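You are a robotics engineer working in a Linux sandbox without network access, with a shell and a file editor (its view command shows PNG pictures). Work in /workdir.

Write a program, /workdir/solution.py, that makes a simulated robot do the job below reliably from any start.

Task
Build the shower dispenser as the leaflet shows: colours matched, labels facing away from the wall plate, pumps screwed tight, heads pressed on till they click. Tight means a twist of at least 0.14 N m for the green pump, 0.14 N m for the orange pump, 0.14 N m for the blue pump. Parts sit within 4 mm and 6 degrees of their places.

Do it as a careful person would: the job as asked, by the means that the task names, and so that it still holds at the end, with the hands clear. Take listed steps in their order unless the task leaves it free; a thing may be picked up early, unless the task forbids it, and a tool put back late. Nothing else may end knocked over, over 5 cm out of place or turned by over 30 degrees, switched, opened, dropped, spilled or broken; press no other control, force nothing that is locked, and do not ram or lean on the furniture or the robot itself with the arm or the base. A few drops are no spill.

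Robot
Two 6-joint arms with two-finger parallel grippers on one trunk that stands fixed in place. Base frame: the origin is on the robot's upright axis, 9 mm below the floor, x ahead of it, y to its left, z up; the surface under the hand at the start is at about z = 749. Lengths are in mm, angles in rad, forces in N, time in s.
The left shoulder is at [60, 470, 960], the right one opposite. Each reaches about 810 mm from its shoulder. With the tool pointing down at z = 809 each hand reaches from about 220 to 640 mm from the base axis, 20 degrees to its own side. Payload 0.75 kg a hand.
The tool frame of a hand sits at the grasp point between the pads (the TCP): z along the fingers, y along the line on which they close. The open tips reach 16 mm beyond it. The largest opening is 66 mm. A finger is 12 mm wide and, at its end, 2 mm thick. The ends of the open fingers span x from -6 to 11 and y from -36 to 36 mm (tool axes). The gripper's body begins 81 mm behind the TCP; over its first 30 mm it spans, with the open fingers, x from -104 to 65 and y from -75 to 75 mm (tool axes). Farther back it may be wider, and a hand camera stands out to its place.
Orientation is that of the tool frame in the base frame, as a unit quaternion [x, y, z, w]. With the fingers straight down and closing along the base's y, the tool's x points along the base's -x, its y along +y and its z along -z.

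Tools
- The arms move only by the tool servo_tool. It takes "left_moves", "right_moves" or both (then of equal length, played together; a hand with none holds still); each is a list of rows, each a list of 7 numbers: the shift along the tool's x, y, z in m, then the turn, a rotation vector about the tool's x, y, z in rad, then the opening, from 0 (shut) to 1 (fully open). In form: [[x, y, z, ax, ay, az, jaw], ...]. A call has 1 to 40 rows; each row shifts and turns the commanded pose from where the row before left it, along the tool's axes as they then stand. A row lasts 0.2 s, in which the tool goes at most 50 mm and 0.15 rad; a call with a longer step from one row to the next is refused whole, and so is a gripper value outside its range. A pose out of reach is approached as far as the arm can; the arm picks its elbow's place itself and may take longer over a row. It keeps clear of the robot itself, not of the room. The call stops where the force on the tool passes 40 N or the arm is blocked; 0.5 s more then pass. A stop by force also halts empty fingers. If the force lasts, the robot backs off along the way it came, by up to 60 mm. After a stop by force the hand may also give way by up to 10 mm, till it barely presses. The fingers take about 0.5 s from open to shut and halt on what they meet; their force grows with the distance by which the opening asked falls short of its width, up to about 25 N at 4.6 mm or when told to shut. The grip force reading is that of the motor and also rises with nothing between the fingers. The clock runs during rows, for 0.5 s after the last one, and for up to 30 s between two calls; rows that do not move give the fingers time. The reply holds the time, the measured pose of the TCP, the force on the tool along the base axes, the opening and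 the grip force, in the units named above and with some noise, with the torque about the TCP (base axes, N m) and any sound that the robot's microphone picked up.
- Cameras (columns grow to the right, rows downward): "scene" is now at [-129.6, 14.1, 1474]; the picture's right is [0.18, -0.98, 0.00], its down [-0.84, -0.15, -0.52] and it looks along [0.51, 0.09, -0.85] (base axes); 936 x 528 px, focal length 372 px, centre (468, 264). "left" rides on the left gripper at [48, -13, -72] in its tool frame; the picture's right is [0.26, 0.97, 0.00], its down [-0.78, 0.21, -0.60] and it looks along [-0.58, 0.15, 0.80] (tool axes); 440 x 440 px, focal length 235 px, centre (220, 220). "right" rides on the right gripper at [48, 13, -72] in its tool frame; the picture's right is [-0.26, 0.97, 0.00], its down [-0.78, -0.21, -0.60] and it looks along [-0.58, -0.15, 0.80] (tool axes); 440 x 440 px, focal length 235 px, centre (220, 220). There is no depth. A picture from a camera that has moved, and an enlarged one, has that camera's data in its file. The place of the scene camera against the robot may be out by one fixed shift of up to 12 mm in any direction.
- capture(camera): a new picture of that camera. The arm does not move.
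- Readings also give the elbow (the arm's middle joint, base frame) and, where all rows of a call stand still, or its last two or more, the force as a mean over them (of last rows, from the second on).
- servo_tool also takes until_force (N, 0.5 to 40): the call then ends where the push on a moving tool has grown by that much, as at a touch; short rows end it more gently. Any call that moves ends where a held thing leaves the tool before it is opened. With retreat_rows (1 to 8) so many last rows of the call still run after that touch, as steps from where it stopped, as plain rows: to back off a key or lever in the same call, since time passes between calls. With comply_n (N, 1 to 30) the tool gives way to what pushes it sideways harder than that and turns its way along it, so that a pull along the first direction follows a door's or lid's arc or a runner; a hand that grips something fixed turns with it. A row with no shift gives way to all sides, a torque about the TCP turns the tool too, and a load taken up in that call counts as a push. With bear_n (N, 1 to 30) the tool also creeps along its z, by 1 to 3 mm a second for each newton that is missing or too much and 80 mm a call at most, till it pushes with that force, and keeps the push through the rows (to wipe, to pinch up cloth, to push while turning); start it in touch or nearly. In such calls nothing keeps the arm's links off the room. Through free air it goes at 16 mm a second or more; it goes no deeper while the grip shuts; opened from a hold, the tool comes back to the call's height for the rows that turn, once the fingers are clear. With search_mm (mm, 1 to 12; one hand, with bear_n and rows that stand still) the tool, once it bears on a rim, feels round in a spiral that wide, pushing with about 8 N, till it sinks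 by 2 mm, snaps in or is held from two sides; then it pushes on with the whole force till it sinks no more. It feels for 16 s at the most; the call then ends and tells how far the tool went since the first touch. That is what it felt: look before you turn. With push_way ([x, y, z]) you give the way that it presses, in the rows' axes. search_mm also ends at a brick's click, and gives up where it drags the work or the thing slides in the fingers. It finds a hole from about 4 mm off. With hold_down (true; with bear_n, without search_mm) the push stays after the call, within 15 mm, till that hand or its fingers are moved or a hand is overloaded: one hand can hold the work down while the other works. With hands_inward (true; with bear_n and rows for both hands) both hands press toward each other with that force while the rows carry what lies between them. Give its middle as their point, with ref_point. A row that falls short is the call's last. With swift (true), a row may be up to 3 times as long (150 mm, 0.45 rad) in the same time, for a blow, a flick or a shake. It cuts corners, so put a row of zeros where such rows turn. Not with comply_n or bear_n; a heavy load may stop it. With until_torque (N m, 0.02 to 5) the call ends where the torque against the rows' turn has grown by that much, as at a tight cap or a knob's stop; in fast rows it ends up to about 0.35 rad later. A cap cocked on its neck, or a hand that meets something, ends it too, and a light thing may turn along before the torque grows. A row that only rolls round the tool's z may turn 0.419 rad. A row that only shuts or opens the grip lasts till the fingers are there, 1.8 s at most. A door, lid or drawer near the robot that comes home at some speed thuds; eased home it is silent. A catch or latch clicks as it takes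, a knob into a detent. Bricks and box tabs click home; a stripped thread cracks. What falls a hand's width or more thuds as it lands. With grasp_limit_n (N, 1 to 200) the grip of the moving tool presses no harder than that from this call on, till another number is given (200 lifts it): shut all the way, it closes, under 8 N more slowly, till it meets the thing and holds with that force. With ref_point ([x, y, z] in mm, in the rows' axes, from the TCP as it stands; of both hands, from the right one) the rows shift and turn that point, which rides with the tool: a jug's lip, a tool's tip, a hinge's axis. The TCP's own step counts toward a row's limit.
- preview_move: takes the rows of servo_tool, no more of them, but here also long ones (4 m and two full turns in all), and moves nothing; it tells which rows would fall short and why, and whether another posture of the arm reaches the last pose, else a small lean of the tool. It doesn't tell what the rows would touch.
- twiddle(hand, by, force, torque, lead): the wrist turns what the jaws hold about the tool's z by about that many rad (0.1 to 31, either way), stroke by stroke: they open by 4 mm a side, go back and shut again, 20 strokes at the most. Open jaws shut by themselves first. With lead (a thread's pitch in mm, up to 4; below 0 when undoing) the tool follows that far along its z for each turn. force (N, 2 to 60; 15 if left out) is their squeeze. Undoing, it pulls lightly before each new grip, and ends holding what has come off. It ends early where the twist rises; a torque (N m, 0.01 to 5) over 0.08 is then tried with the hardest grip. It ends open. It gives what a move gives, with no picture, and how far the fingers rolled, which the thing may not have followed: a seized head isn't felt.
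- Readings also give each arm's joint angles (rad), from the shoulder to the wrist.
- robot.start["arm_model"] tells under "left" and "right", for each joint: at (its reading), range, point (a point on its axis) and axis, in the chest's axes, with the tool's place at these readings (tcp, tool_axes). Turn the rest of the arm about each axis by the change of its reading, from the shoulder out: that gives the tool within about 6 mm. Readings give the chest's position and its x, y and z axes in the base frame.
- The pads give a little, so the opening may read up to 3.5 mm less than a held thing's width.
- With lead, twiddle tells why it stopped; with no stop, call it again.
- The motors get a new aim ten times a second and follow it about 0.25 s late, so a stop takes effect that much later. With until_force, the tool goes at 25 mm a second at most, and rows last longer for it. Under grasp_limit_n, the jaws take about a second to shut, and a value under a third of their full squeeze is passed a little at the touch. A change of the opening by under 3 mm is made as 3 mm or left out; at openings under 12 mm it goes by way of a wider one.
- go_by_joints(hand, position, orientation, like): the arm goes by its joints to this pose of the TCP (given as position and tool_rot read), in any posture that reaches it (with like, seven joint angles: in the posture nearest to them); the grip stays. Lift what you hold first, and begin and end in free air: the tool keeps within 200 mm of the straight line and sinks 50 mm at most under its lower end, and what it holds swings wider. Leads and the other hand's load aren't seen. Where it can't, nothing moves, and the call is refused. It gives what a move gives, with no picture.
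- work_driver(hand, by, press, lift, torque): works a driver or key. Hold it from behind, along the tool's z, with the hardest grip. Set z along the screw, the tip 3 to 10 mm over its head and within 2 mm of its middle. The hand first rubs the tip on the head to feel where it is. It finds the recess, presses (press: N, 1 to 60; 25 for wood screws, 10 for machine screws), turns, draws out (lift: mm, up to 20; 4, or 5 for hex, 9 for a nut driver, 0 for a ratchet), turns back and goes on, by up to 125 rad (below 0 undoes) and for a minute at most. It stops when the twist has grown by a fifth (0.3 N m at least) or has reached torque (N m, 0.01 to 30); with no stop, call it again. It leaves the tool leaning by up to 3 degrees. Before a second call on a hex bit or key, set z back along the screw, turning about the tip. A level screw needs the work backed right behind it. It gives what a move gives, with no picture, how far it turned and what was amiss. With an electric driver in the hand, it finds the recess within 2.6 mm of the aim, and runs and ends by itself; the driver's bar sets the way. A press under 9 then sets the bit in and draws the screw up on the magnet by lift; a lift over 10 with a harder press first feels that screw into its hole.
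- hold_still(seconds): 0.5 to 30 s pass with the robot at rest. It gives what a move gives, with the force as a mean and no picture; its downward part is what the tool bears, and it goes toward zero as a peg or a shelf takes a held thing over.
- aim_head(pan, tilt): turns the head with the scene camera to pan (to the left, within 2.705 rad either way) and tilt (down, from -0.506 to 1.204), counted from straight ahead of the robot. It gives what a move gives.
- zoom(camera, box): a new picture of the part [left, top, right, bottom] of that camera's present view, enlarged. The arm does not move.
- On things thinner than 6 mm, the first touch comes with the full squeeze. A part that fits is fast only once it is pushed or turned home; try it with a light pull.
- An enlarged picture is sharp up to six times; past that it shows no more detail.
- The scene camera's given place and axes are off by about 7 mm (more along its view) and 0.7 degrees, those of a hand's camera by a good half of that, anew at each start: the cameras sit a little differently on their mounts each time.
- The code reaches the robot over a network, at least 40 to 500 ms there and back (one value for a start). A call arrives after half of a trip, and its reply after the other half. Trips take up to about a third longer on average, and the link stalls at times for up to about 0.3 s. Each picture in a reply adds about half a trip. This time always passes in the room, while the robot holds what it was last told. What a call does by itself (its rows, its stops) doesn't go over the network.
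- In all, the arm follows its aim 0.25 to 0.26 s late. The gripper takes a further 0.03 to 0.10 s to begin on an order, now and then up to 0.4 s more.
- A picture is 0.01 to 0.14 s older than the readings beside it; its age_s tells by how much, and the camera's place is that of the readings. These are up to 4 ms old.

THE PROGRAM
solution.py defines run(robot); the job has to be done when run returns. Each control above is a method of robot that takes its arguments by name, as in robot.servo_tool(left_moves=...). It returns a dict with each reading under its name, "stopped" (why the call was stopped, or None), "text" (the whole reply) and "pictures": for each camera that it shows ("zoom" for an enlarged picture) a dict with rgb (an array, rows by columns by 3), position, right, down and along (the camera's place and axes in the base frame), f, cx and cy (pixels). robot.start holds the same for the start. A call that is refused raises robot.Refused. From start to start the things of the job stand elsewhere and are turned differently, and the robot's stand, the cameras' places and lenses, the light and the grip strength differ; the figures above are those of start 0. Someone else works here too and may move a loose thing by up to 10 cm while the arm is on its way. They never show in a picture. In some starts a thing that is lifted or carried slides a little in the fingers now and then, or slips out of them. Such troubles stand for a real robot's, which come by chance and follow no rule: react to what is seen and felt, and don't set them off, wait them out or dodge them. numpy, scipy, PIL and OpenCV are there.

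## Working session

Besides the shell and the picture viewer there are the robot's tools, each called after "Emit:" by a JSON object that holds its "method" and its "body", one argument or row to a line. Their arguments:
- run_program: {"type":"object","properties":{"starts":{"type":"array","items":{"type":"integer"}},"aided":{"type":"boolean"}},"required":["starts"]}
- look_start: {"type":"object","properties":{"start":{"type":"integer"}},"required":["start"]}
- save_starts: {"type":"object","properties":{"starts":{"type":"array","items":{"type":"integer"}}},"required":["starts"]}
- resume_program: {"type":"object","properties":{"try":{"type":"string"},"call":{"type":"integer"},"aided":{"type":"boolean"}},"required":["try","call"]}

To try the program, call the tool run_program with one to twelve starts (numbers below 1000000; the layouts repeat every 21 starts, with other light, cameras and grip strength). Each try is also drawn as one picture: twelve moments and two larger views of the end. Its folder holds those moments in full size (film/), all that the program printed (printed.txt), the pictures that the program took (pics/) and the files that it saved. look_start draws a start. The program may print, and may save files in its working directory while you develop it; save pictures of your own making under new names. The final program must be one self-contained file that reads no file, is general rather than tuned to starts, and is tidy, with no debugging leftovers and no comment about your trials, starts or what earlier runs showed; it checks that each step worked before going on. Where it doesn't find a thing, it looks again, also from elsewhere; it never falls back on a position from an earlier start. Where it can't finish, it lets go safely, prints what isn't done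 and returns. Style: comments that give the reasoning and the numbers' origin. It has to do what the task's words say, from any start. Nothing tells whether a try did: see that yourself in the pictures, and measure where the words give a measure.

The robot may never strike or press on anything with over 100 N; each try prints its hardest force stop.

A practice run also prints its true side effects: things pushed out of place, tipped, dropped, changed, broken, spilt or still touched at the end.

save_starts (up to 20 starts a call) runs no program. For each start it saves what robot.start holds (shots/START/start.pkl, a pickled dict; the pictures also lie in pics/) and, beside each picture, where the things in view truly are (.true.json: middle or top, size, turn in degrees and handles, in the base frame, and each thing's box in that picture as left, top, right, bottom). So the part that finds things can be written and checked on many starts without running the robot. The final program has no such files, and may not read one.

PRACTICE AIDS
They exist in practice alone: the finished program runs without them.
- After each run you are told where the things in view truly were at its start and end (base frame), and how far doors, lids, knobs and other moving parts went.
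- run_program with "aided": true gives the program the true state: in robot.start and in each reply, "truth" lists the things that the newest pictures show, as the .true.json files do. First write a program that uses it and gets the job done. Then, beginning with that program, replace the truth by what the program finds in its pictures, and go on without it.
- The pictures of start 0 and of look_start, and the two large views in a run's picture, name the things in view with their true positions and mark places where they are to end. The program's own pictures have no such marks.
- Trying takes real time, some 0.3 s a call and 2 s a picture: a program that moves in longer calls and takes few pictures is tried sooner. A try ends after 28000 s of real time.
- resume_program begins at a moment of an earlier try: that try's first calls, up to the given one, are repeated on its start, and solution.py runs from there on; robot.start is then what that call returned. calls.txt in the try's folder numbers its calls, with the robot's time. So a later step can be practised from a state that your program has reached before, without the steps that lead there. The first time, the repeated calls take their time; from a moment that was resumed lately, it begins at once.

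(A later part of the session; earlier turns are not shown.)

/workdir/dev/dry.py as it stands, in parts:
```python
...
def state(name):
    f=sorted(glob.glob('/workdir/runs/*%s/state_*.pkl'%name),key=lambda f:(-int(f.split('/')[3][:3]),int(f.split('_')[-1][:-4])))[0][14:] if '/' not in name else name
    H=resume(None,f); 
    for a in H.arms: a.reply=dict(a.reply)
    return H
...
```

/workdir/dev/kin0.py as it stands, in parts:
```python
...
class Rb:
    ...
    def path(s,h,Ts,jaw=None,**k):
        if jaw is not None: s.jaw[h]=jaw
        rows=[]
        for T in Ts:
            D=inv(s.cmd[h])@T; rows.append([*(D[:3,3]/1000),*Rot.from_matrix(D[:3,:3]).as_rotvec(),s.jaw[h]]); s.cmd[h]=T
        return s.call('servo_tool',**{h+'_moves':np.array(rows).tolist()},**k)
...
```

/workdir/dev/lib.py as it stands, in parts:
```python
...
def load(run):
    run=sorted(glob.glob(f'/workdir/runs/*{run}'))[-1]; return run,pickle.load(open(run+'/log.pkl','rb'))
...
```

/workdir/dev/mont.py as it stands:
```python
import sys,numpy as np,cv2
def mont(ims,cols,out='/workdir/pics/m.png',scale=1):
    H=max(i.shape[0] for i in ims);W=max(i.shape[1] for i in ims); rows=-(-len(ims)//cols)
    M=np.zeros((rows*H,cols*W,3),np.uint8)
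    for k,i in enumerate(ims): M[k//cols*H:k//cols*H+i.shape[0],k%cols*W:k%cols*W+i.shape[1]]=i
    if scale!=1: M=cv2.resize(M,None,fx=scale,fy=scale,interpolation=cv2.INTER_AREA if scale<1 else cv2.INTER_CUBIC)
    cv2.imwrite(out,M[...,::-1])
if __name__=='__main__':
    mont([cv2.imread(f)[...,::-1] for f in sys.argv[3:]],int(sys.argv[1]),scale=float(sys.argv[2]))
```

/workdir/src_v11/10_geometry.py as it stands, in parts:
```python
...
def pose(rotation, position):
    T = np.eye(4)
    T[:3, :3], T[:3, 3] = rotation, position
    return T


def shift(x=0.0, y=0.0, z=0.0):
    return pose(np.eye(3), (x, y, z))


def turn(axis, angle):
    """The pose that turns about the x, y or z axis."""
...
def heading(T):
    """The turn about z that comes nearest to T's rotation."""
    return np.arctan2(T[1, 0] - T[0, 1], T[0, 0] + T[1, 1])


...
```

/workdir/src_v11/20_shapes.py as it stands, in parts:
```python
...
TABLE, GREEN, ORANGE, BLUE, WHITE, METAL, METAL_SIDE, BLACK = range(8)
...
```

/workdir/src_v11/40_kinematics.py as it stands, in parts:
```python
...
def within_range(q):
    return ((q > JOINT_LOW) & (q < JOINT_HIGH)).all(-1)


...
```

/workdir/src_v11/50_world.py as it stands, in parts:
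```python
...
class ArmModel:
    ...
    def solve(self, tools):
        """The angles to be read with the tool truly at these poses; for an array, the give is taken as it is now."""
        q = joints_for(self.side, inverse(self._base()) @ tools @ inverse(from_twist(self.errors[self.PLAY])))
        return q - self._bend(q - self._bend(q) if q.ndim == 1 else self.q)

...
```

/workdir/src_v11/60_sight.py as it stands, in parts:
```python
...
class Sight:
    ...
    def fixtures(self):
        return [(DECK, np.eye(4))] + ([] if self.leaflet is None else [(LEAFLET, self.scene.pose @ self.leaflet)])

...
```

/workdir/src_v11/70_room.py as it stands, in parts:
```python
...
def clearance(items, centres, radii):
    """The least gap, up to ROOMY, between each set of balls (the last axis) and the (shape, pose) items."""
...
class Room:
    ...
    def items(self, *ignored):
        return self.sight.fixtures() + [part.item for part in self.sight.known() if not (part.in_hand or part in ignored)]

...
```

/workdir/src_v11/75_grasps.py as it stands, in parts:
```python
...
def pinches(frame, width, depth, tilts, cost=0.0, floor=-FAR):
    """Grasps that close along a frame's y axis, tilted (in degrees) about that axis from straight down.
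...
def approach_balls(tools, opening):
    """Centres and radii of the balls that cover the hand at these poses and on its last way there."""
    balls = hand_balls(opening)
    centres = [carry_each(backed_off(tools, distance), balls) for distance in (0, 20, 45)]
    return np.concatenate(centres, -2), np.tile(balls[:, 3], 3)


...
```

```bash
cd /workdir && cat src/40_kinematics.py && cat dev/hook.py | head -120 && cat dev/r.sh && ls dev
```

```text
# ---------------------------------------------------------------------------------------------
# Arm kinematics. Link lengths and joint ranges are those of robot.start["arm_model"], whose third
# joint is a dummy; the six others are waist, shoulder, elbow, forearm roll, wrist pitch and roll.
# ---------------------------------------------------------------------------------------------

UPPER_ARM, UPPER_ARM_KINK, FOREARM, HAND = 305.85, 0.19596, 300.0, 199.8
# The ranges keep a margin, and keep the elbow and the wrist bent, away from their singular postures.
JOINT_LOW = np.array([-1.3, -1.1, 0.42, -2.8, 0.25, -2.92])
JOINT_HIGH = np.array([1.6, 1.2, 2.9, 2.8, 2.12, 2.92])


def chain(side, q):
    """Points and axes of the six joints, and the tool's pose, by the nominal model (side: right 1, left -1)."""
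    waist = shift(60, -470 * side, 960) @ turn("z", side * q[0])
    elbow = waist @ turn("y", q[1] + UPPER_ARM_KINK) @ shift(z=UPPER_ARM) @ turn("y", q[2] - UPPER_ARM_KINK)
    wrist = elbow @ shift(z=FOREARM) @ turn("z", side * q[3])
    tool = wrist @ turn("y", q[4]) @ turn("z", side * q[5]) @ shift(z=HAND)
    points = np.array([T[:3, 3] for T in (waist, waist, elbow, wrist, wrist, wrist)])
    axes = np.array([side * waist[:3, 2], waist[:3, 1], waist[:3, 1],
                     side * wrist[:3, 2], wrist[:3, 1], side * tool[:3, 2]])
    return points, axes, tool


def joints_for(side, tools):
    """Joint angles for tool poses (one or an array) by the nominal model; out of reach, the arm points at them."""
    wrist = tools[..., :3, 3] - HAND * tools[..., :3, 2] - (60, -470 * side, 960)
    span = np.minimum(np.linalg.norm(wrist, axis=-1), UPPER_ARM + FOREARM - 2)
    waist = np.arctan2(wrist[..., 1], wrist[..., 0])
    lift = np.arccos(np.clip((UPPER_ARM ** 2 + span ** 2 - FOREARM ** 2) / (2 * UPPER_ARM * span), -1, 1))
    bend = np.arccos(np.clip((span ** 2 - UPPER_ARM ** 2 - FOREARM ** 2) / (2 * UPPER_ARM * FOREARM), -1, 1))
    shoulder = np.arccos(unit(wrist)[..., 2]) - lift
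    cw, sw, cp, sp = (f(a)[..., None] for a in (waist, shoulder + bend) for f in (np.cos, np.sin))
    outward = cw * tools[..., 0, :3] + sw * tools[..., 1, :3]
    x = cp * outward - sp * tools[..., 2, :3]
    y = cw * tools[..., 1, :3] - sw * tools[..., 0, :3]
    z = sp * outward + cp * tools[..., 2, :3]
    return np.stack([side * waist, shoulder - UPPER_ARM_KINK, bend + UPPER_ARM_KINK,
                     side * np.arctan2(y[..., 2], x[..., 2]), np.arccos(np.clip(z[..., 2], -1, 1)),
                     side * np.arctan2(z[..., 1], -z[..., 0])], -1)


def within_range(q):
    return ((q > JOINT_LOW) & (q < JOINT_HIGH)).all(-1)


def limited(q):
    """The nearest angles that the joints can take, using up the ranges' margins."""
    return np.clip(q, JOINT_LOW - 0.08, JOINT_HIGH + 0.02)


def weight_torques(side, q):
    """Torque (N m) of the arm's own weight on each joint, taking 0.8 kg for each of its three links."""
    points, axes, tool = chain(side, q)
    middles = ((points[1] + points[2]) / 2, (points[2] + points[3]) / 2, carry(tool, (-10, 0, -110)))
    torques = np.zeros(6)
    for middle, joints in zip(middles, (2, 3, 6)):
        arm = (middle - points) / 1000
        torques[:joints] += 7.8 * (arm[:, 0] * axes[:, 1] - arm[:, 1] * axes[:, 0])[:joints]
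    return torques


# ---- dev hooks ----
import pickle, time, traceback, os
np.set_printoptions(precision=1, suppress=True, linewidth=200)
_D = dict(calls=0, pics=0, log=[], fits=[], truth={}, t=0, fl=[])
_COL = {'shampoo':1,'conditioner':2,'body':3,'green':1,'orange':2,'blue':3,'dispenser':METAL,'neck':METAL}
_F = None
def say(*a):
    global _F
    if _F is None: _F = open('trace.txt', 'w', buffering=1)
    print('%3d %5.0f' % (_D['calls'], _D['t']), *a, file=_F)
def _deg(v): return np.r_[v[:3], np.degrees(v[3:])]
def _nm(p): return (p.name[0] if p.material <= 3 else '') + p.kind[:2]
class _Logged:
    def __init__(s, robot): s._r = robot; s.start = robot.start; s.Refused = robot.Refused
    def __getstate__(s): return {'x': 1}
    def __setstate__(s, d): pass
    def __getattr__(s, n):
        if n.startswith('_'): raise AttributeError(n)
        def f(**k):
            _D['calls'] += 1
            r = getattr(s._r, n)(**k); _D['t'] = r.get('t', _D['t'])
            for t in r.get('truth', []) or []:
                w = t['name'].split()
                if w[-1] != 'leaflet': _D['truth'][w[-1], _COL[w[0]]] = dict(t, call=_D['calls'])
            _D['log'].append((n, k, {a: b for a, b in r.items() if a != 'pictures'}))
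            extra = [l for l in r['text'].split('\n') if not l.startswith(('t:', 'left_', 'right_', 'chest', 'head pan', 'left joints', 'right joints', 'stops so far'))]
            if n not in ('capture', 'zoom') and (extra or r['stopped']): say('   <', n, r['stopped'], extra)
            return r
        return f
def trace(kind, *a):
    if kind == 'raw':
        pic, bal, f, c, fg = a; pic.id = '%03d' % _D['calls']; os.makedirs('bal', exist_ok=True)
        cv2.imwrite('bal/%s.png' % pic.id, np.clip(bal * 120 + .5, 0, 255).astype(np.uint8), [cv2.IMWRITE_PNG_COMPRESSION, 1]); pic.args = (f, c, fg)
    elif kind in ('follow', 'found'):
        cam, pic, part, fit = a
        if fit.seen > 0:
            names = {id(p.shape): k for k, p in _D['H'].parts.items()}
            _D['fits'].append(dict(kind=kind, pic=pic.id, args=pic.args, cam=cam.name, part=(part.kind, part.material), guess=fit.guess, cov=fit.covariance, pose=fit.pose, held=part.holder is not None,
                quality=fit.quality, seen=fit.seen, surprise=fit.surprise, campose=cam.pose, q=cam.holder.q if cam.holder else None, others=[(names.get(id(s)), T) for s, T in fit.others]))
            if fit.seen > 40: _D['fl'].append('%s%s:%.2f' % ('+' if kind == 'found' else '', _nm(part), fit.quality) + ('!%.0f' % fit.surprise if fit.surprise > 12 else ''))
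    elif kind == 'look':
        H, arm, v = a
        say('  look', arm.name[0] if arm else 's', ' '.join(_D['fl']), *(['LOST', [_nm(p) for p in v if v[p] is False]] if False in v.values() else []), *(['in hand', _deg(to_twist(inverse(_D['G']) @ inverse(arm.held.local)))] if arm and arm.held else [])); _D['fl'].clear()
    elif kind == 'play':
        arm, q, r, touching = a; qr = np.delete(r[arm.name + '_joint angles'], 2); A = chain(arm.side, q)[2]; B = chain(arm.side, qr)[2]
        _D['log'][-1][2].update(want=q, aim=arm.aim.copy(), way=arm.way.copy(), touching=touching)
        say('    mv', arm.name[0], 'T' if touching else ' ', B[:3, 3].round(0), 'miss', B[:3, 3] - A[:3, 3], ((qr - q) * 1e3).round().astype(int), 'F', np.round(r[arm.name + '_ft_force']).astype(int), 'op', r[arm.name + '_opening'])
    elif kind == 'plan':
        H, part, arm, g, c = a; tool = part.pose @ g.tool
        say(' plan', part.name, arm.name, 'w', g.width, 'at', tool[:3, 3], 'tilt %.0f' % np.degrees(np.pi - lean(tool)), 'q', arm.model.solve(tool), 'cost %.1f' % c)
    elif kind == 'gripped':
        H, part, arm, g = a; _D['G'] = g.tool; say(' gripped', part.name, arm.opening, 'of', g.width, 'force', arm.reply[arm.name + '_gripper_force'])
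    elif kind == 'bring':
        H, part, arm, place, goal = a; say(' bring', part.name, 'GOAL' if goal else 'relay', place.pose[:3, 3], '%.0f' % np.degrees(heading(place.pose)))
    elif kind == 'stage':
        try: pickle.dump(_dump(H), open('state_%03d.pkl' % _D['calls'], 'wb'))
        except Exception as e: say('no state', e)
    elif kind == 'say': say(' ', *a)
    elif kind == 'route':
        if a[0] > 0.4: say('  TIGHT route %.2f' % a[0])
    elif kind == 'setback':
        say('SETBACK', a[1], [f.name for f in traceback.extract_tb(a[1].__traceback__)][1:]); trace('stage', a[0], 'setback')
def _dump(o, memo=None):
    import io
    class P(pickle.Pickler):
        def persistent_id(s, x):
            if isinstance(x, _Logged): return 'robot'
            if isinstance(x, type) and globals().get(x.__name__) is x and x.__name__ != 'Rotation': return x.__name__
            for n in ('DECK', 'LEAFLET'):
                if x is globals()[n]: return n
    b = io.BytesIO(); P(b).dump(o); return b.getvalue()
def _load(path, robot):
    import io
    class U(pickle.Unpickler):
        def persistent_load(s, n): return robot if n == 'robot' else globals()[n]
    return U(io.BytesIO(pickle.load(open(path, 'rb')))).load()
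_init = Scout.__init__
def _init2(s, robot): _D['H'] = s; _init(s, robot)
Scout.__init__ = _init2
_run = run
def run(robot):
    robot = _Logged(robot)
    try: (globals().get('experiment') or _run)(robot)
    except Exception: say(traceback.format_exc()); print(traceback.format_exc()[-700:])
    finally: pickle.dump(dict(log=_D['log'], fits=_D['fits']), open('log.pkl', 'wb'))

def resume(robot, path):
    H = _load('/workdir/runs/' + path, robot); _D['H'] = H; _D['calls'] = int(path[-7:-4]); _D['G'] = np.eye(4)
    for p, q in zip(H.parts.values(), make_parts(Filter()).values()): p.shape, p.rests = q.shape, q.rests
    if not hasattr(H, 'offered'): H.offered, H.seated = set(), {p for p in H.parts.values() if isinstance(p.holder, Part)}
    H.plate = H.parts['plate', METAL]; H.flaws = []; H.turns = getattr(H, 'turns', collections.Counter())
    if not hasattr(H.sight, 'leaflet'):
        run = '/workdir/runs/' + path.split('/')[0]; f = pickle.load(open(run + '/log.pkl', 'rb'))['fits'][0]
        H.sight.find_leaflet(Picture(cv2.imread(f"{run}/bal/{f['pic']}.png").astype(np.float32) / 120, *f['args']))
    return H
Place.then = None
#!/bin/bash
# r.sh run/state first last : experiment that resumes and runs these steps
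cat > /workdir/dev/e_tmp.py <<E2

def experiment(robot):
    H = resume(robot, '$1.pkl')
    $4
    for s in H.steps()[$2:$3]: H.persist(*s)
E2
python3 /workdir/dev/build.py /workdir/dev/e_tmp.py
ahead.py
alias.py
alias2.py
ba.pkl
ba.py
ba2.py
bal.py
build.py
cases.py
cov.py
cov2.py
crop.py
dims.json
drag.py
dry.py
e1.py
e10.py
e11.py
e12.py
e13.py
e2.py
e20.py
e21.py
e22.py
e23.py
e24.py
e3.py
e4.py
e5.py
e6.py
e7.py
e8.py
e9.py
e_tmp.py
g.sh
hd.py
hook.py
hops.py
kin0.py
lay.py
layouts.pkl
lib.py
many.py
mem.py
mont.py
r.sh
rad.py
reach.py
refit.py
s.py
show.py
sub.py
t1.py
t10.py
t11.py
t12.py
t13.py
t14.py
t15.py
t16.py
t17.py
t18.py
t19.py
t2.py
t20.py
t21.py
t22.py
t3.py
t4.py
t5.py
t6.py
t7.py
t8.py
t9.py
twists.py
vis0.py
```

```bash
cd /workdir && cat src/55_parts.py src/70_room.py && grep -n "def hand_balls" -A22 src/*.py
```

```text
# ---------------------------------------------------------------------------------------------
# The things on the table
# ---------------------------------------------------------------------------------------------

# Standard deviations of a thing's pose about a way of resting, along and about the table's axes.
FLAT = np.array([FREE, FREE, 0.1, 0.001, 0.001, FREE])
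PROPPED = np.array([FREE, FREE, 10, 0.2, 0.2, FREE])


def resting(shape, rotation):
    """The shape so turned, with its lowest point on the table."""
    return shift(z=-carry(rotation, shape.skin)[:, 2].min()) @ rotation


class Part(Body):
    """rests lists the ways the part can lie on the table, the usual one first."""

    def __init__(self, kalman, kind, material, shape, rests=(np.eye(4),), anchor=None):
        super().__init__(kalman, np.eye(4), np.zeros(6))
        self.kind, self.material, self.shape = kind, material, shape
        self.name = f"{COLOURS[material]} {kind}" if material in COLOURS else kind
        self.rests = [resting(shape, rotation) for rotation in rests]
        self.anchor = shape.middle if anchor is None else np.array(anchor)  # the middle of its coloured patch
        self.round = kind in ("collar", "pump")
        self.shows = np.r_[np.ones(5), 0 if self.round else 1]
        self.known, self.movable = False, kind != "rack"  # the rack is bolted down

    def without_spin(self, covariance):
        """No picture shows a round part's turn about its axis, so that turn is kept as it is."""
        return covariance * np.outer(self.shows, self.shows)

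    def stirred(self, frame, sigma):
        """A root of the covariance that comes of moving it by sigma along and about a frame's axes."""
        return self.shows[:, None] * adjoint(inverse(self.pose) @ frame) * sigma

    @property
    def in_hand(self):
        return isinstance(self.holder, ArmModel)

    @property
    def footing(self):
        """The lowest part of the stack that it sits on."""
        return self.holder.footing if isinstance(self.holder, Part) else self

    @property
    def pivot(self):
        """The frame about which it moves unseen: the hand that holds it, or the map's axes on its own axis."""
        return self.holder.pose @ shift(TIP_SIDE, 0, 10) if self.in_hand else shift(*carry(self.pose, self.anchor * (0, 0, 1)))

    @property
    def item(self):
        return self.shape, self.pose

    def surroundings(self, margin):
        """The corners, in the map, of a box round the part."""
        return carry(self.pose, self.shape.corners + margin * CUBE)


def make_parts(kalman):
    """All things, large before small: what is found early explains the patches that it covers."""
    on_side = [turn("y", np.pi / 2) @ turn("z", a) for a in full_circle(4)]
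    parts = [Part(kalman, "bottle", c, bottle_shape(c), [np.eye(4), *on_side]) for c in COLOURS]
    parts += [Part(kalman, "rack", WHITE, rack_shape(), anchor=(0, 0, 120)),
              Part(kalman, "bracket", METAL, bracket_shape()),
              Part(kalman, "plate", METAL, plate_shape())]
    # A pump lies on its cap and the end of its tube, which slopes it by 0.13 rad.
    parts += [Part(kalman, "pump", c, pump_shape(c), [turn("y", np.pi / 2 - 0.13)], (0, 0, 10)) for c in COLOURS]
    parts += [Part(kalman, "collar", c, collar_shape(c), [np.eye(4), on_side[0]]) for c in COLOURS]
    # A head that has fallen over lies on its side, rolled by 0.2 rad onto its spout, or on its top.
    fallen = [turn("y", side * np.pi / 2) @ turn("z", side * 0.2) for side in (-1, 1)] + [turn("y", np.pi)]
    parts += [Part(kalman, "head", c, head_shape(c), [np.eye(4), *fallen]) for c in COLOURS]
    return {(part.kind, part.material): part for part in parts}


# ---------------------------------------------------------------------------------------------
# Keeping clear
# ---------------------------------------------------------------------------------------------

ROOMY = 30.0     # a clearance beyond which more makes no difference
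TALLEST = 180.0  # the finished dispenser, and a little


def clearance(items, centres, radii):
    """The least gap, up to ROOMY, between each set of balls (the last axis) and the (shape, pose) items."""
    flat, radii = centres.reshape(-1, 3), np.broadcast_to(radii, centres.shape[:-1]).ravel()
    gaps, low, high = np.full(len(flat), ROOMY), flat.min(0, initial=FAR), flat.max(0, initial=-FAR)
    for shape, T in items:
        middle = carry(T, shape.middle)
        if np.linalg.norm(np.clip(middle, low, high) - middle) < shape.reach + radii.max(initial=0) + ROOMY:
            local = carry(inverse(T), flat)
            outside = abs(local - shape.middle) - (shape.corners[-1] - shape.middle)
            near = np.flatnonzero(np.maximum(np.maximum(outside[:, 0], outside[:, 1]), outside[:, 2]) - radii < gaps)
            gaps[near] = np.minimum(gaps[near], shape.distance(local[near]) - radii[near])
    return gaps.reshape(centres.shape[:-1]).min(-1)


def raised(q, angle):
    """The posture with the arm swung up about the shoulder, and the hand pointing about as before."""
    return limited(q + angle * np.array([0, -1, 0, 0, np.cos(q[3]), 0]))


class Room:
    """What the arms have to keep clear of: table, deck, leaflet, the things in the map, and each other."""

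    def __init__(self, sight, arms):
        self.sight, self.arms = sight, arms
        self.reserved = []  # pairs of a part and a block that is kept free for it

    def items(self, *ignored):
        return self.sight.fixtures() + [part.item for part in self.sight.known() if not (part.in_hand or part in ignored)]

    def gaps(self, arm, path):
        """The arm's clearance at each of these joint angles."""
        balls = np.array([arm.balls(q) for q in path])
        centres, radii = balls[..., :3], balls[..., 3]
        gaps = np.minimum(clearance(self.items(), centres, radii),
                          (centres[..., 2] - radii).min(1) - self.sight.table.pose[2, 3])
        other = next(other for other in self.arms if other is not arm)
        for *centre, radius in other.balls(other.q):
            if radius > 20:
                gaps = np.minimum(gaps, (np.linalg.norm(centres - centre, axis=2) - radii).min(1) - radius - 15)
        return gaps

    def _squeeze(self, arm, waypoints):
        """How tight a way is: 0 with 25 mm of room all along, and 1 with 5 mm.

        Close to either end no more room can be asked for than there is at that end.
        """
        gaps = self.gaps(arm, [waypoints[0], *spaced(arm.side, waypoints, 20)])
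        ends, steps = np.minimum(gaps, 0.6 * gaps)[[0, -1]], 2.0 * np.arange(len(gaps))
        wanted = np.minimum(np.minimum(ends[0] + steps, ends[1] + steps[::-1]), 25)
        return ((wanted - gaps) / (0.7 * np.maximum(wanted, 0) + 2.5)).max()

    def _easiest(self, arm, ways):
        """The first of these ways that has room, or else the least tight; and how tight it is."""
        best = np.inf, None
        for way in ways:
            best = min(best, (self._squeeze(arm, way), way), key=by_cost)
            if best[0] < 0.1:
                break
        return best

    def _out_from_under(self, arm, q):
        """A posture straight above this one, or level with it, from which the arm is free to swing up."""
        tool = arm.model.true_chain(q)[1]
        tools = [shift(far * np.cos(a), far * np.sin(a)) @ tool for far, a in grid((45, 90, 140), full_circle(8))]
        tools = [shift(z=110) @ tool] + [T for T in tools if not (arm.held and haul(arm, arm.held, T).any())]
        aside = [limited(arm.model.solve(T)) for T in tools]
        return self._easiest(arm, ([q, via, raised(via, 0.45)] for via in [q, *aside]))[1][1]

    def route(self, arm, goal):
        """Waypoints to the goal: an arch that keeps clear, with a step aside at its ends if need be.

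        A load goes low, so that it cannot fall far. On a long way an empty hand goes above all that
        can stand on the table, since any of it may have been moved.
        """
        def position(q):
            return arm.model.true_chain(q)[1][:3, 3] - self.sight.table.pose[:3, 3]

        def arches(a, b):
            ways = [[arm.q, a, raised(a, up), raised(b, down), b, goal]
                    for up, down in sorted(itertools.product((0, 0.12, 0.27, 0.45, 0.7), repeat=2), key=sum)]
            if not arm.held and np.linalg.norm(position(a) - position(b)) > 100:
                ways.sort(key=lambda way: sum(position(q)[2] < TALLEST for q in way[2:4]))
            return ways

        best = self._easiest(arm, arches(arm.q, goal))
        if best[0] > 0.4:
            ends = [self._out_from_under(arm, q) for q in (arm.q, goal)]
            best = min(best, self._easiest(arm, arches(*ends)), key=by_cost)
        trace("route", best[0])
        if best[0] > 1.2:
            raise Setback(f"the {arm.name} arm has no clear way")
        return best[1][1:]
src/20_shapes.py:234:def hand_balls(opening):
src/20_shapes.py-235-    """Balls (x, y, z, radius in the tool's frame) that cover the hand, with a margin that grows from the tips."""
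src/20_shapes.py-236-    balls = [(x, y, -103, 31) for x in (-12, 12) for y in (-54, -18, 18, 54)]
src/20_shapes.py-237-    balls += [(54, -14, -80, 21), (54, 14, -80, 21), (-80, 0, -120, 39), (0, 0, -150, 40), (0, 0, -195, 42)]
src/20_shapes.py-238-    # A finger is a wedge, 12 x 2 at its tip and 62 x 24 at 64 mm behind it.
src/20_shapes.py-239-    for back, across, side in itertools.product((1, 5, 10, 16, 23, 31, 40, 51, 64), np.linspace(-1, 1, 4), (-1, 1)):
src/20_shapes.py-240-        radius = 0.85 + 0.2 * back
src/20_shapes.py-241-        balls.append((TIP_SIDE + across * (5 + 0.25 * back), side * (opening / 2 + radius), TIP_REACH - back, radius))
src/20_shapes.py-242-    return np.array(balls, float)
```

```bash
cd /workdir && cat dev/lib.py | head -40; cat dev/reach.py | head -40; grep -n "SETBACK" -B14 runs/084_start171/trace.txt | sed -n 33,50p | cut -c1-220
```

```text
import glob,sys,pickle,time,types
sys.path.insert(0,'/workdir/dev')
from mont import mont
TR=[]
def trace(*a):
    if a[0]=='raw': a[1].bal=a[2]
    else: TR.append(a)
for _f in sorted(glob.glob('/workdir/src/*.py')): exec(compile(open(_f).read(),_f,'exec'))
np.set_printoptions(precision=1,suppress=True,linewidth=200)
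COL={'shampoo':1,'conditioner':2,'body':3,'green':1,'orange':2,'blue':3,'dispenser':METAL,'neck':METAL}
def tkey(t):
    w=t['name'].split(); return w[-1],(WHITE if w[-1]=='leaflet' else COL[w[0]])
def terr(part,t):
    T=part.pose; c=carry(T,part.shape.middle); return np.r_[c-t['centre'],0 if part.round else (np.degrees(heading(T))-t['yaw']+(90 if part.kind=='plate' else 180))%(180 if part.kind=='plate' else 360)-(90 if part.kind=='plate' else 180),np.degrees(lean(T))-t['tilt']]
def rgb_of(pic):
    L,G,O,B,_=pic.signals; l=np.exp(L); g=l+G*2/3; r=g+O; b=l+B*2/3
    return np.clip(255*(np.clip(np.dstack([r,g,b])-.04,0,9)*[.56,.54,.49])**.8,0,255).astype(np.uint8)
def overlay(sight,cam,pic,sc=1,parts=None):
    im=to_im(pic,sc)
    for p in parts or sight.known():
        o=Outline(pic,p.shape,inverse(cam.pose)@p.pose,sight._others(cam,p))
        for u,v in (o.pixels+.5)*sc-.5: cv2.circle(im,(int(round(u*8)),int(round(v*8))),6,(255,0,255),-1,cv2.LINE_AA,3)
    return im
class Replay:
    def __init__(s,log): s.log=log; s.i=0; s.start=log[0][2]
    def __getattr__(s,n):
        def f(**k):
            while s.log[s.i][0]!=n: s.i+=1
            s.i+=1; return s.log[s.i-1][2]
        return f

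SHAPES={k:p.shape for k,p in make_parts(Filter()).items()}
def load(run):
    run=sorted(glob.glob(f'/workdir/runs/*{run}'))[-1]; return run,pickle.load(open(run+'/log.pkl','rb'))
def load_pic(run,f):
    bal=cv2.imread(f"{run}/bal/{f['pic']}.png").astype(np.float32)/120; a=f['args']
    if len(a)==2 and f.get('cam','scene')!='scene': a=(*a,FG[f['cam']])
    p=Picture(bal,*a); p.bal=bal; return p
_st=pickle.load(open('/workdir/shots/0/start.pkl','rb'))
FG={h:Arm(types.SimpleNamespace(start=_st,capture=lambda camera:_st),Filter(),h).camera.fingers(66) for h in('left','right')}
import sys; sys.path.insert(0,'/workdir/dev')
from dry import *
H=state('047_start22/state_759.pkl')
for key in (('head',ORANGE),('collar',ORANGE),('pump',ORANGE),('bottle',ORANGE),('plate',METAL),('bracket',METAL)):
    p=H.parts[key]; P=Planner(H.room,p,None,grasps_for(p))
    for i,rest in enumerate(p.rests):
        out=[]
        for x,y in ((210,200),(240,0),(240,200),(240,470),(300,470),(400,200),(500,0),(600,0),(650,0),(650,300)):
            p.holder=None; ok=[]
            for a in full_circle(16):
                p.local=H.table.pose@shift(x,y)@turn('z',a)@rest; p.local[:2,3]+=(x,y)-carry(p.local,p.anchor)[:2]
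                ok.append(P.least_cost(Place(p,np.eye(4)),[(DECK,np.eye(4))])<25)
            out.append('%3.0f'%(100*np.mean(ok)))
        print('%8s'%key[0],i,*out)
940-854  1392   PRESS 19 [-1.2 -0.1 -3. ] [-1.5, 1.0, 21.2]
941-855  1394    < servo_tool None ['heard: snap']
942-855  1394     mv l T [375. 294. 947.] miss [-1.   1.8 -3.1] [-5  5  4  5  1 -9] F [ 1  0 22] op 6.5
943-855  1394   PRESS 22 [-1.6  0.3 -6.3] [0.8, 0.3, 21.5]
944-856  1395     mv l T [375. 294. 947.] miss [-1.   1.6 -3.1] [-3  5  4  2  1 -7] F [ 2 -1  2] op 6.0
945-857  1396     mv l   [376. 295. 977.] miss [-0.1  0.8 -1.1] [-1  3  0 -1  2 -8] F [ 1  0 -7] op 6.0
946-858  1402     mv l   [379. 296. 981.] miss [ 1.3 -0.8  2.8] [-3 -5 -4  6 -3 -6] F [ 4 -4 -1] op 49.9
947-859  1402   look l br:0.62 pl:0.82 gpu:0.75 opu:0.78 gco:0.77 oco:0.81 bco:0.80 ghe:0.81
948-860  1402   look l br:0.51 pl:0.83 gpu:0.73 gco:0.77 oco:0.78 ghe:0.80
949-860  1402   SPOUT green head -0.5 [ 0.7 -0.2 33.3]
950-860  1402 STAGE press the green head on cpu 138 mem ['371', '196']
951-861  1408     mv l   [ 298.  641. 1061.] miss [-1.6 -0.4  1.4] [ 4 -3 -2 -9  8  9] F [ 3  2 -5] op 49.9
952-862  1414     mv r   [ 672. -152.  822.] miss [ 1.9 -0.3  3.2] [ -2  -5   5 -14 -12   9] F [-7 -4  3] op 66.0
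953-863  1414   look r ohe:0.84
954:864  1414 SETBACK no grasp takes the orange head to its place ['fit_head', 'fit', 'bring', 'pick', 'choose_grasp', 'cheapest']
955-864  1414 STAGE setback cpu 140 mem ['371', '311']
956-865  1421     mv r   [ 299. -640. 1063.] miss [-1.2  1.1  2.6] [  9  -4  -5 -12  11  16] F [ 8 -6  2] op 66.0
957-871  1421   look s +ohe:0.81 gbo:0.83 obo:0.84 bbo:0.83 br:0.65 pl:0.70 gpu:0.78 opu:0.83 bpu:0.79 gco:0.71 oco:0.70 bco:0.72 ghe:0.76!19 ohe:0.86 bhe:0.85
```

```bash
cd /workdir && cat src/65_arm.py
```

```text
# ---------------------------------------------------------------------------------------------
# Moving an arm
# ---------------------------------------------------------------------------------------------

# A joint stops short of its aim by its friction, and sags under the arm's weight. These figures (rad,
# and rad per N m of weight_torques) were fitted to the readings of moves in free air.
FRICTION = np.array([2.0, 3.9, 3.0, 2.5, 2.8, 2.3]) / 1000
LOAD_FRICTION = np.array([0, 1.45, 1.0, 0, 0, 0]) / 1000
SAG = np.array([0, 2.75, 2.0, 10, 7, 0]) / 1000
STIFFNESS = np.array([43, 265, 227, 10, 37, 10])  # N m per rad
ROW_SHIFT, ROW_TURN, MOST_ROWS = 49.0, 0.147, 40  # just within servo_tool's limits
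FAST, SLOW, CREEP = 44.0, 14.0, 6.0               # mm per row
EMPTY = 1.2                                       # the thinnest thing to be gripped, the wall plate, reads 3 mm


class Setback(Exception):
    """A step went wrong in a way that a fresh look and another try may mend."""


def spaced(side, waypoints, pace):
    """Joint angles along straight lines between waypoints, pace mm of tool travel apart, easing in and out."""
    rows = [0.0]
    for a, b in zip(waypoints, waypoints[1:]):
        middle = (a + b) / 2
        rate = to_twist(inverse(chain(side, middle)[2]) @ chain(side, middle + (b - a) / 100)[2]) * 100
        turning = max(np.linalg.norm(rate[3:]), abs(b - a).max())
        rows.append(rows[-1] + 1e-6 + max(np.linalg.norm(rate[:3]), 320 * turning) / pace)
    count = int(rows[-1] + 2)
    steps = np.minimum(np.minimum(np.arange(count), np.arange(count)[::-1]) + 1, 3)
    marks = np.cumsum(steps) / steps.sum() * rows[-1]
    return np.array([np.interp(marks, rows, column) for column in np.array(waypoints).T]).T


class Arm:
    """Turns wanted joint readings into servo_tool rows, and keeps the arm's model up to date."""

    def __init__(self, robot, kalman, name):
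        self.robot, self.name, self.side = robot, name, 1 if name == "right" else -1
        self.reply, self.jaw = robot.start, FULL_OPENING
        self.held = self.taken_at = None  # the part in the fingers, and the tool's pose when it was lifted
        self.model = ArmModel(kalman, self.side, self._angles())
        self.way, self.aim = np.zeros(6), self.q  # which way each joint last turned, and what it was told
        data = robot.capture(camera=name)["pictures"][name]
        mount = inverse(chain(self.side, self.q)[2]) @ camera_pose(data)
        self.camera = Camera(kalman, name, data, mount, [2.5, 2.5, 3.5, 0.006, 0.006, 0.006], self.model)

    @property
    def q(self):
        return self.model.q

    @property
    def opening(self):
        return self.reply[self.name + "_opening"]

    @property
    def twist(self):
        """The torque (N m) that the hand exerts clockwise about its fingers."""
        return -chain(self.side, self.q)[2][:3, 2] @ self.reply[self.name + "_wrist_torque"]

    def _angles(self):
        """The joint readings, which are rounded to 1 mrad, sharpened by the finer reading of the position."""
        q = np.delete(self.reply[self.name + "_joint angles"], 2)
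        points, axes, tool = chain(self.side, q)
        miss = self.reply[self.name + "_position"] - tool[:3, 3]
        return q + 0.7 * np.linalg.pinv(np.cross(axes, tool[:3, 3] - points).T) @ miss

    def _aim_for(self, q, push=0.0):
        """What to tell the joints so that they come to q, there pushing down with this force."""
        torques = weight_torques(self.side, q)
        points, axes, tool = chain(self.side, q)
        pushing = -push * np.cross(axes, tool[:3, 3] - points)[:, 2] / 1000
        way = np.clip(pushing / 0.5, -1, 1) if push else self.way
        return q + way * (FRICTION + LOAD_FRICTION * abs(torques - pushing)) - SAG * torques + pushing / STIFFNESS

    def take_reply(self, reply, touching=False):
        """Takes in the readings. Rows are steps from an aim that cannot be read; in free air the readings tell it."""
        self.reply = reply
        self.model.moved_to(self._angles())
        self.camera.opening = self.opening
        if reply["stopped"]:
            self.aim = self.q
        elif not touching:
            self.aim = self._aim_for(self.q)

    def _send(self, rows, **options):
        try:
            return self.robot.servo_tool(**{self.name + "_moves": rows}, **options)
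        except self.robot.Refused as refusal:
            self.take_reply(self.robot.hold_still(seconds=0.5))
            raise Setback(f"the {self.name} arm refused a move: {refusal}") from refusal

    def play(self, path, touching=False, pushes=0.0, **options):
        """Runs through these joint angles, a row each. Returns why the robot stopped, if it did."""
        rows, last = [], self.q
        for q, push in zip(path, np.broadcast_to(pushes, len(path))):
            moved = abs(q - last) > 5e-4
            self.way, last = np.where(moved, np.sign(q - last), self.way), np.where(moved, q, last)
            aim = self._aim_for(q, push)
            step = to_twist(inverse(chain(self.side, self.aim)[2]) @ chain(self.side, aim)[2])
            count = int(max(np.linalg.norm(step[:3]) / ROW_SHIFT, np.linalg.norm(step[3:]) / ROW_TURN)) + 1
            tools = [chain(self.side, between)[2] for between in np.linspace(self.aim, aim, count + 1)]
            for a, b in zip(tools, tools[1:]):
                step = to_twist(inverse(a) @ b)
                rows.append(np.r_[step[:3] / 1000, step[3:], self.jaw / FULL_OPENING].tolist())
            self.aim = aim
        for first in range(0, len(rows), MOST_ROWS):
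            reply = self._send(rows[first:first + MOST_ROWS], **options)
            if reply["stopped"]:
                break
        trace("play", self, path[-1], reply, touching)
        self.take_reply(reply, touching)
        return reply["stopped"]

    def move(self, waypoints, pace, touching=False):
        """Goes through these joint angles; any stop on the way is a setback."""
        if stopped := self.play(spaced(self.side, [self.q, *waypoints], pace), touching):
            raise Setback(f"the {self.name} arm was stopped: {stopped}")
        if self.held and self.opening < EMPTY:
            raise Setback(f"the {self.held.name} has left the fingers")

    def hurry(self, waypoints):
        """Moves as fast as the stop on force allows, which takes the joints' drag for a push on the tool,
        the more so with the elbow stretched or the heavy bracket in hand."""
        bend = min(q[2] for q in [self.q, *waypoints])
        heavy = self.held and self.held.kind == "bracket"
        self.move(waypoints, np.interp(bend, (0.5, 1.3), (SLOW, FAST)) * (0.5 if heavy else 1))

    def line_to(self, tool):
        """Waypoints, 15 mm apart, on the straight line to a true pose of the tool."""
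        start = self.model.pose
        twist = to_twist(inverse(start) @ tool)
        shares = np.linspace(0, 1, int(np.linalg.norm(twist[:3]) / 15) + 2)[1:]
        return [limited(self.model.solve(start @ from_twist(share * twist))) for share in shares]

    def nearest(self, tool, point, wrist_only=False):
        """Joint angles that bring a point of the tool, and less exactly its attitude, to a pose close by.

        A big joint that turns back lands a millimetre off, so small corrections are left to the wrist.
        The change is bounded, since the linear reckoning fails with the elbow stretched.
        """
        now, rows = self.model.locate()
        weigh = np.diag([1, 1, 0.4, 60, 60, 80]) @ adjoint(shift(*-carry(now, point)) @ now)
        effect, miss = weigh @ rows[:, self.model.slot][:, ArmModel.OFFSET], weigh @ to_twist(inverse(now) @ tool)
        options = []
        for used in itertools.product((0, not wrist_only), repeat=3):
            change = np.linalg.lstsq(effect * (*used, 1, 1, 1), miss, rcond=1e-4)[0]
            change = limited(self.q + change / max(abs(change).max() / 0.2, 1)) - self.q
            doubt = (change * self.way < -5e-4) * (0.6, 1.2, 1.2, 0.2, 0.2, 0)
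            options.append((np.linalg.norm(np.r_[effect @ change - miss, doubt]), self.q + change))
        return min(options, key=by_cost)[1]

    def stir(self, q, radius):
        """Swings the fingertips twice round a small circle with the wrist, while the arm aims at q."""
        angles = np.arange(15) * np.pi / 3
        swing = radius / HAND * np.interp(angles, angles[[0, 2, -2, -1]], (0.3, 1, 1, 0))
        path = np.tile(q, (len(angles), 1))
        path[:, 3:5] += np.c_[swing * np.cos(angles) / max(np.sin(q[4]), 0.4), swing * np.sin(angles)]
        if stopped := self.play(path, touching=True):
            raise Setback(f"the {self.name} arm was stopped: {stopped}")

    def set_jaw(self, opening):
        self.jaw = min(opening, FULL_OPENING)
        self.take_reply(self._send([[0] * 6 + [self.jaw / FULL_OPENING]] * 2), touching=True)

    def balls(self, q):
        """Balls in the map that cover the hand, its load and the forearm at these angles."""
        points, tool = self.model.true_chain(q)
        balls = hand_balls(self.opening if self.held else max(self.opening, self.jaw))
        if self.held:
            skin = carry(self.held.local, self.held.shape.skin)
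            balls = np.vstack([balls, np.c_[skin, np.zeros(len(skin))]])
        forearm = np.c_[np.linspace(points[3], points[2], 7), np.full(7, 42)]
        return np.vstack([np.c_[carry(tool, balls[:, :3]), balls[:, 3]], forearm])
```

```bash
cd /workdir && cat dev/dry.py | head -30; ls -d runs/*start66 runs/*start3 runs/*start45 runs/*start87 runs/*start108 runs/*start129 runs/*start150; cat > dev/far.py <<'E'
import sys; sys.path.insert(0,'/workdir/dev')
from dry import *
H=state('084_start171/state_864.pkl')
p=H.parts['head',ORANGE]; print(p.pose[:3,3], np.degrees(heading(p.pose)), 'rack',H.parts['rack',WHITE].pose[:3,3],np.degrees(heading(H.parts['rack',WHITE].pose)), H.table.pose[:3,3])
for s,T in H.sight.fixtures(): print(s.corners[0],s.corners[-1],T[:3,3],np.degrees(heading(T)))
arm=[a for a in H.arms if a.name=='right'][0]
print('shoulder',arm.model.shoulder[:3,3])
np.set_printoptions(precision=2)
across=turn('z',np.pi/2)
for a in (0,0.23,0.4,0.55):
  for t in (-45,-50,-55,-60,-65,-70,45,50,55,60,65,70):
    for g in pinches(shift(z=10)@across@turn('z',a),22,8,[t],0,2.5):
        tool=p.pose@g.tool
        if tool[0,2]<0 or tool[2,0]<0: continue
        q=arm.model.solve(tool); q2=arm.model.solve(shift(z=30)@tool)
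        c,r=approach_balls(tool,g.opening)
        print(a,t,q,within_range(q),q2[2:5],within_range(q2),'table %.1f'%((c[:,2]-r).min()-H.table.pose[2,3]),'gap %.1f'%clearance(H.room.items(p),c,r),'fix %.1f'%clearance(H.sight.fixtures(),c,r))
E
python3 dev/far.py
```

```text
"""dry.py state... : runs the planning of the whole job with a perfect robot and perfect sight"""
import glob,sys,pickle,time,types,os,re
sys.path.insert(0,'/workdir/dev')
from mont import mont
for _f in sorted(glob.glob('/workdir/src/*.py'))+['/workdir/dev/hook.py']: exec(compile(open(_f).read(),_f,'exec'))
OUT=[]
def say(*a): OUT.append(' '.join(str(x) for x in a))
_trace=trace
def trace(kind,*a):
    if kind in('plan','bring','route') or kind=='say' and a[0] in('ASIDE','SITE','DRAG','NUDGE','LABEL'): _trace(kind,*a)
    elif kind=='setback': say('SETBACK',a[1],[f.name for f in traceback.extract_tb(a[1].__traceback__)][1:])
def _play(s,path,touching=False,pushes=0.0,**o):
    s.model.q=np.array(path[-1]); s.model._located=None; s.aim=s.q
    if not s.held and s.jaw>0: s.reply[s.name+'_opening']=s.jaw
def _roll(s,o):
    s.jaw=min(o,FULL_OPENING)
    if s.jaw>0: s.reply[s.name+'_opening']=s.jaw
    elif not s.held: s.reply[s.name+'_opening']=_D.get('W',34)
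Arm.play,Arm.set_jaw=_play,_roll
_grip=Handler.grip
def _grip2(s,arm,part,grasp,*a,**k): _D['W']=grasp.width; return _grip(s,arm,part,grasp,*a,**k)
Handler.grip=_grip2
class _Pic:
    def pixels(s,p): return p
    def label_at(s,p): return np.full(len(p),WHITE)
Sight.picture=lambda s,*a,**k:_Pic(); Sight.follow=lambda s,*a,**k:True; Sight.find=lambda s,*a,**k:False
Scout.examine=lambda s,p:(s.view(carry(p.pose,p.shape.skin),150+p.shape.reach),s.lost.discard(p))
Scout.survey=lambda s:([s.park(a) for a in s.arms],_Pic())[1]; Sight.clues=lambda s,*a:np.zeros((0,3))
def _screw(s,c):
    p=s.parts['pump',c]; arm=s.from_above(p,full_circle(4))[0]; s.travel(arm,arm.model.solve(shift(z=50)@s.wound_back(arm,p))); p.local[2,3]=PUMP_HOME
runs/007_start3
runs/035_start3
runs/052_start45
runs/056_start66
runs/062_start87
runs/073_start108
runs/076_start129
runs/077_start129
runs/078_start129
runs/081_start150
[ 728.2 -151.3  742.7] 89.34733827869567 rack [ 653.1 -357.6  742.7] 98.1493885923139 [  0.    0.  742.7]
[-300. -602.  765.] [ 172.  602. 1000.] [0. 0. 0.] 0.0
[ -10. -225.    0.] [150. 225. 315.] [782.6  44.4 742.4] 5.623076063521439
shoulder [  60. -470.  960.]
0 45 [ 0.55  1.38  0.37 -0.52  0.75 -2.28] False [ 0.37 -0.5   0.8 ] False table 2.7 gap 30.0 fix 30.0
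0 50 [ 0.56  1.4   0.38 -0.65  0.68 -2.16] False [ 0.46 -0.65  0.69] False table -7.7 gap 30.0 fix 30.0
0 55 [ 0.57  1.33  0.56 -0.9   0.57 -1.91] False [ 0.62 -0.88  0.58] False table -21.2 gap 30.0 fix 30.0
0 60 [ 0.58  1.32  0.65 -1.16  0.52 -1.64] False [ 0.71 -1.13  0.53] False table -34.8 gap 30.0 fix 30.0
0 65 [ 0.58  1.32  0.7  -1.42  0.52 -1.39] False [ 0.77 -1.39  0.52] False table -48.4 gap 28.6 fix 30.0
0 70 [ 0.59  1.34  0.72 -1.64  0.54 -1.18] False [ 0.79 -1.62  0.54] False table -61.9 gap 23.0 fix 30.0
0.23 45 [ 0.49  1.31  0.52 -0.32  0.56 -2.61] False [ 0.56 -0.3   0.59] False table 2.7 gap 10.5 fix 30.0
0.23 50 [ 0.5   1.25  0.69 -0.52  0.39 -2.41] False [ 0.73 -0.49  0.42] True table -7.7 gap 9.9 fix 30.0
0.23 55 [ 0.5   1.22  0.8  -0.87  0.28 -2.06] False [ 0.84 -0.8   0.3 ] True table -21.2 gap 9.4 fix 30.0
0.23 60 [ 0.51  1.22  0.87 -1.4   0.23 -1.53] False [ 0.91 -1.29  0.24] False table -34.7 gap 8.9 fix 30.0
0.23 65 [ 0.51  1.23  0.91 -1.9   0.27 -1.03] False [ 0.96 -1.81  0.26] True table -48.4 gap 8.6 fix 30.0
0.23 70 [ 0.52  1.25  0.93 -2.21  0.34 -0.73] False [ 0.99 -2.16  0.33] True table -61.9 gap 4.0 fix 30.0
0.4 45 [ 0.45  1.27  0.6  -0.06  0.47 -2.98] False [ 0.64 -0.05  0.5 ] False table 2.7 gap -6.2 fix 30.0
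0.4 50 [ 0.45  1.22  0.75 -0.13  0.28 -2.91] False [ 0.79 -0.11  0.32] False table -7.7 gap -8.1 fix 30.0
0.4 55 [ 0.45  1.19  0.85 -0.35  0.12 -2.69] False [ 0.89 -0.28  0.15] False table -21.2 gap -9.7 fix 30.0
0.4 60 [ 0.45  1.19  0.92 -1.76  0.04 -1.28] False [ 0.96 -1.26  0.04] False table -34.7 gap -11.2 fix 30.0
0.4 65 [ 0.46  1.2   0.96 -2.7   0.14 -0.35] False [ 1.01 -2.62  0.12] False table -48.4 gap -12.4 fix 30.0
0.4 70 [ 0.46  1.22  0.98 -2.86  0.27 -0.18] False [ 1.04 -2.84  0.24] False table -61.9 gap -13.3 fix 30.0
0.55 45 [0.41 1.27 0.59 0.22 0.48 2.92] False [0.62 0.21 0.51] False table 2.7 gap -18.9 fix 30.0
0.55 50 [0.41 1.22 0.74 0.34 0.3  2.8 ] False [0.78 0.32 0.33] True table -7.7 gap -22.0 fix 30.0
0.55 55 [0.41 1.2  0.84 0.67 0.15 2.47] False [0.88 0.58 0.18] False table -21.2 gap -24.7 fix 30.0
0.55 60 [0.41 1.19 0.91 1.69 0.09 1.46] False [0.96 1.41 0.09] False table -34.7 gap -26.9 fix 30.0
0.55 65 [0.4  1.2  0.96 2.51 0.16 0.63] False [1.   2.41 0.14] False table -48.4 gap -28.8 fix 30.0
0.55 70 [0.4  1.23 0.98 2.76 0.28 0.38] False [1.03 2.73 0.26] True table -61.9 gap -30.3 fix 30.0
```

```bash
cd /workdir && grep -n "def head_shape" -B3 -A12 src/20_shapes.py; grep -n "HEAD_TOP" src/20_shapes.py | head -3; cat > dev/far.py <<'E'
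import sys; sys.path.insert(0,'/workdir/dev')
from dry import *
print([j['range'] for j in pickle.load(open('shots/0/start.pkl','rb'))['arm_model']['right']['joints']])
for st in ('084_start171/state_864.pkl', sorted(glob.glob('runs/056_start66/state*'))[2][5:]):
  H=state(st)
  p=H.parts['head',ORANGE]; print(p.pose[:3,3], np.degrees(heading(p.pose)), 'rack',H.parts['rack',WHITE].pose[:3,3],np.degrees(heading(H.parts['rack',WHITE].pose)), H.table.pose[:3,3])
  arm=[a for a in H.arms if a.name=='right'][0]
  np.set_printoptions(precision=2)
  across=turn('z',np.pi/2)
  for z in (10,18):
   for a in (0.12,0.23,0.32):
    for t in (45,48,50,52,55):
     for g in pinches(shift(z=z)@across@turn('z',a),22,8 if z==10 else 6,[t],0,2.5):
        tool=p.pose@g.tool
        if tool[0,2]<0 or tool[2,0]>0: continue
        q=arm.model.solve(tool); q2=arm.model.solve(shift(z=30)@tool)
        c,r=approach_balls(tool,g.opening)
        print(z,a,t,q,within_range(q),within_range(q2),'table %.1f'%((c[:,2]-r).min()-H.table.pose[2,3]),'gap %.1f'%clearance(H.room.items(p),c,r))
E
python3 dev/far.py
```

```text
197-    return s.finish()
198-
199-
200:def head_shape(colour):
201-    s = Shape(2.5)
202-    s.drum(10.9, 0, HEAD_TOP, colour, rounding=1.5)
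203-    s.box((-3.9, -33.9, 11.8), (3.9, -9, 17.7), colour, rounding=1.5)
204-    return s.finish()
205-
206-
207-def rack_shape():
208-    s = Shape(7)
209-    for (x0, x1), x in zip(((-90, -30), (-30, 30), (30, 90)), (-60, 0, 60)):
210-        s.box((x0, -23, 121), (x1, 23, 127), WHITE, hole=(x, 8.7), edges=False)
211-    for x, foot in ((-90, -112), (84, 90)):
212-        s.box((x, -23, 0), (x + 6, 23, 121), WHITE, edges=False)
16:HEAD_TOP = 18.2
202:    s.drum(10.9, 0, HEAD_TOP, colour, rounding=1.5)Traceback (most recent call last):
  File "/workdir/dev/far.py", line 3, in <module>
    print([j['range'] for j in pickle.load(open('shots/0/start.pkl','rb'))['arm_model']['right']['joints']])
                               ~~~~~~~~~~~~~~~~~~~~~~~~~~~~~~~~~~~~~~~~~~~~~~~~~~~~~~~~~~~~~~~~~^^^^^^^^^^
KeyError: 'joints'
```

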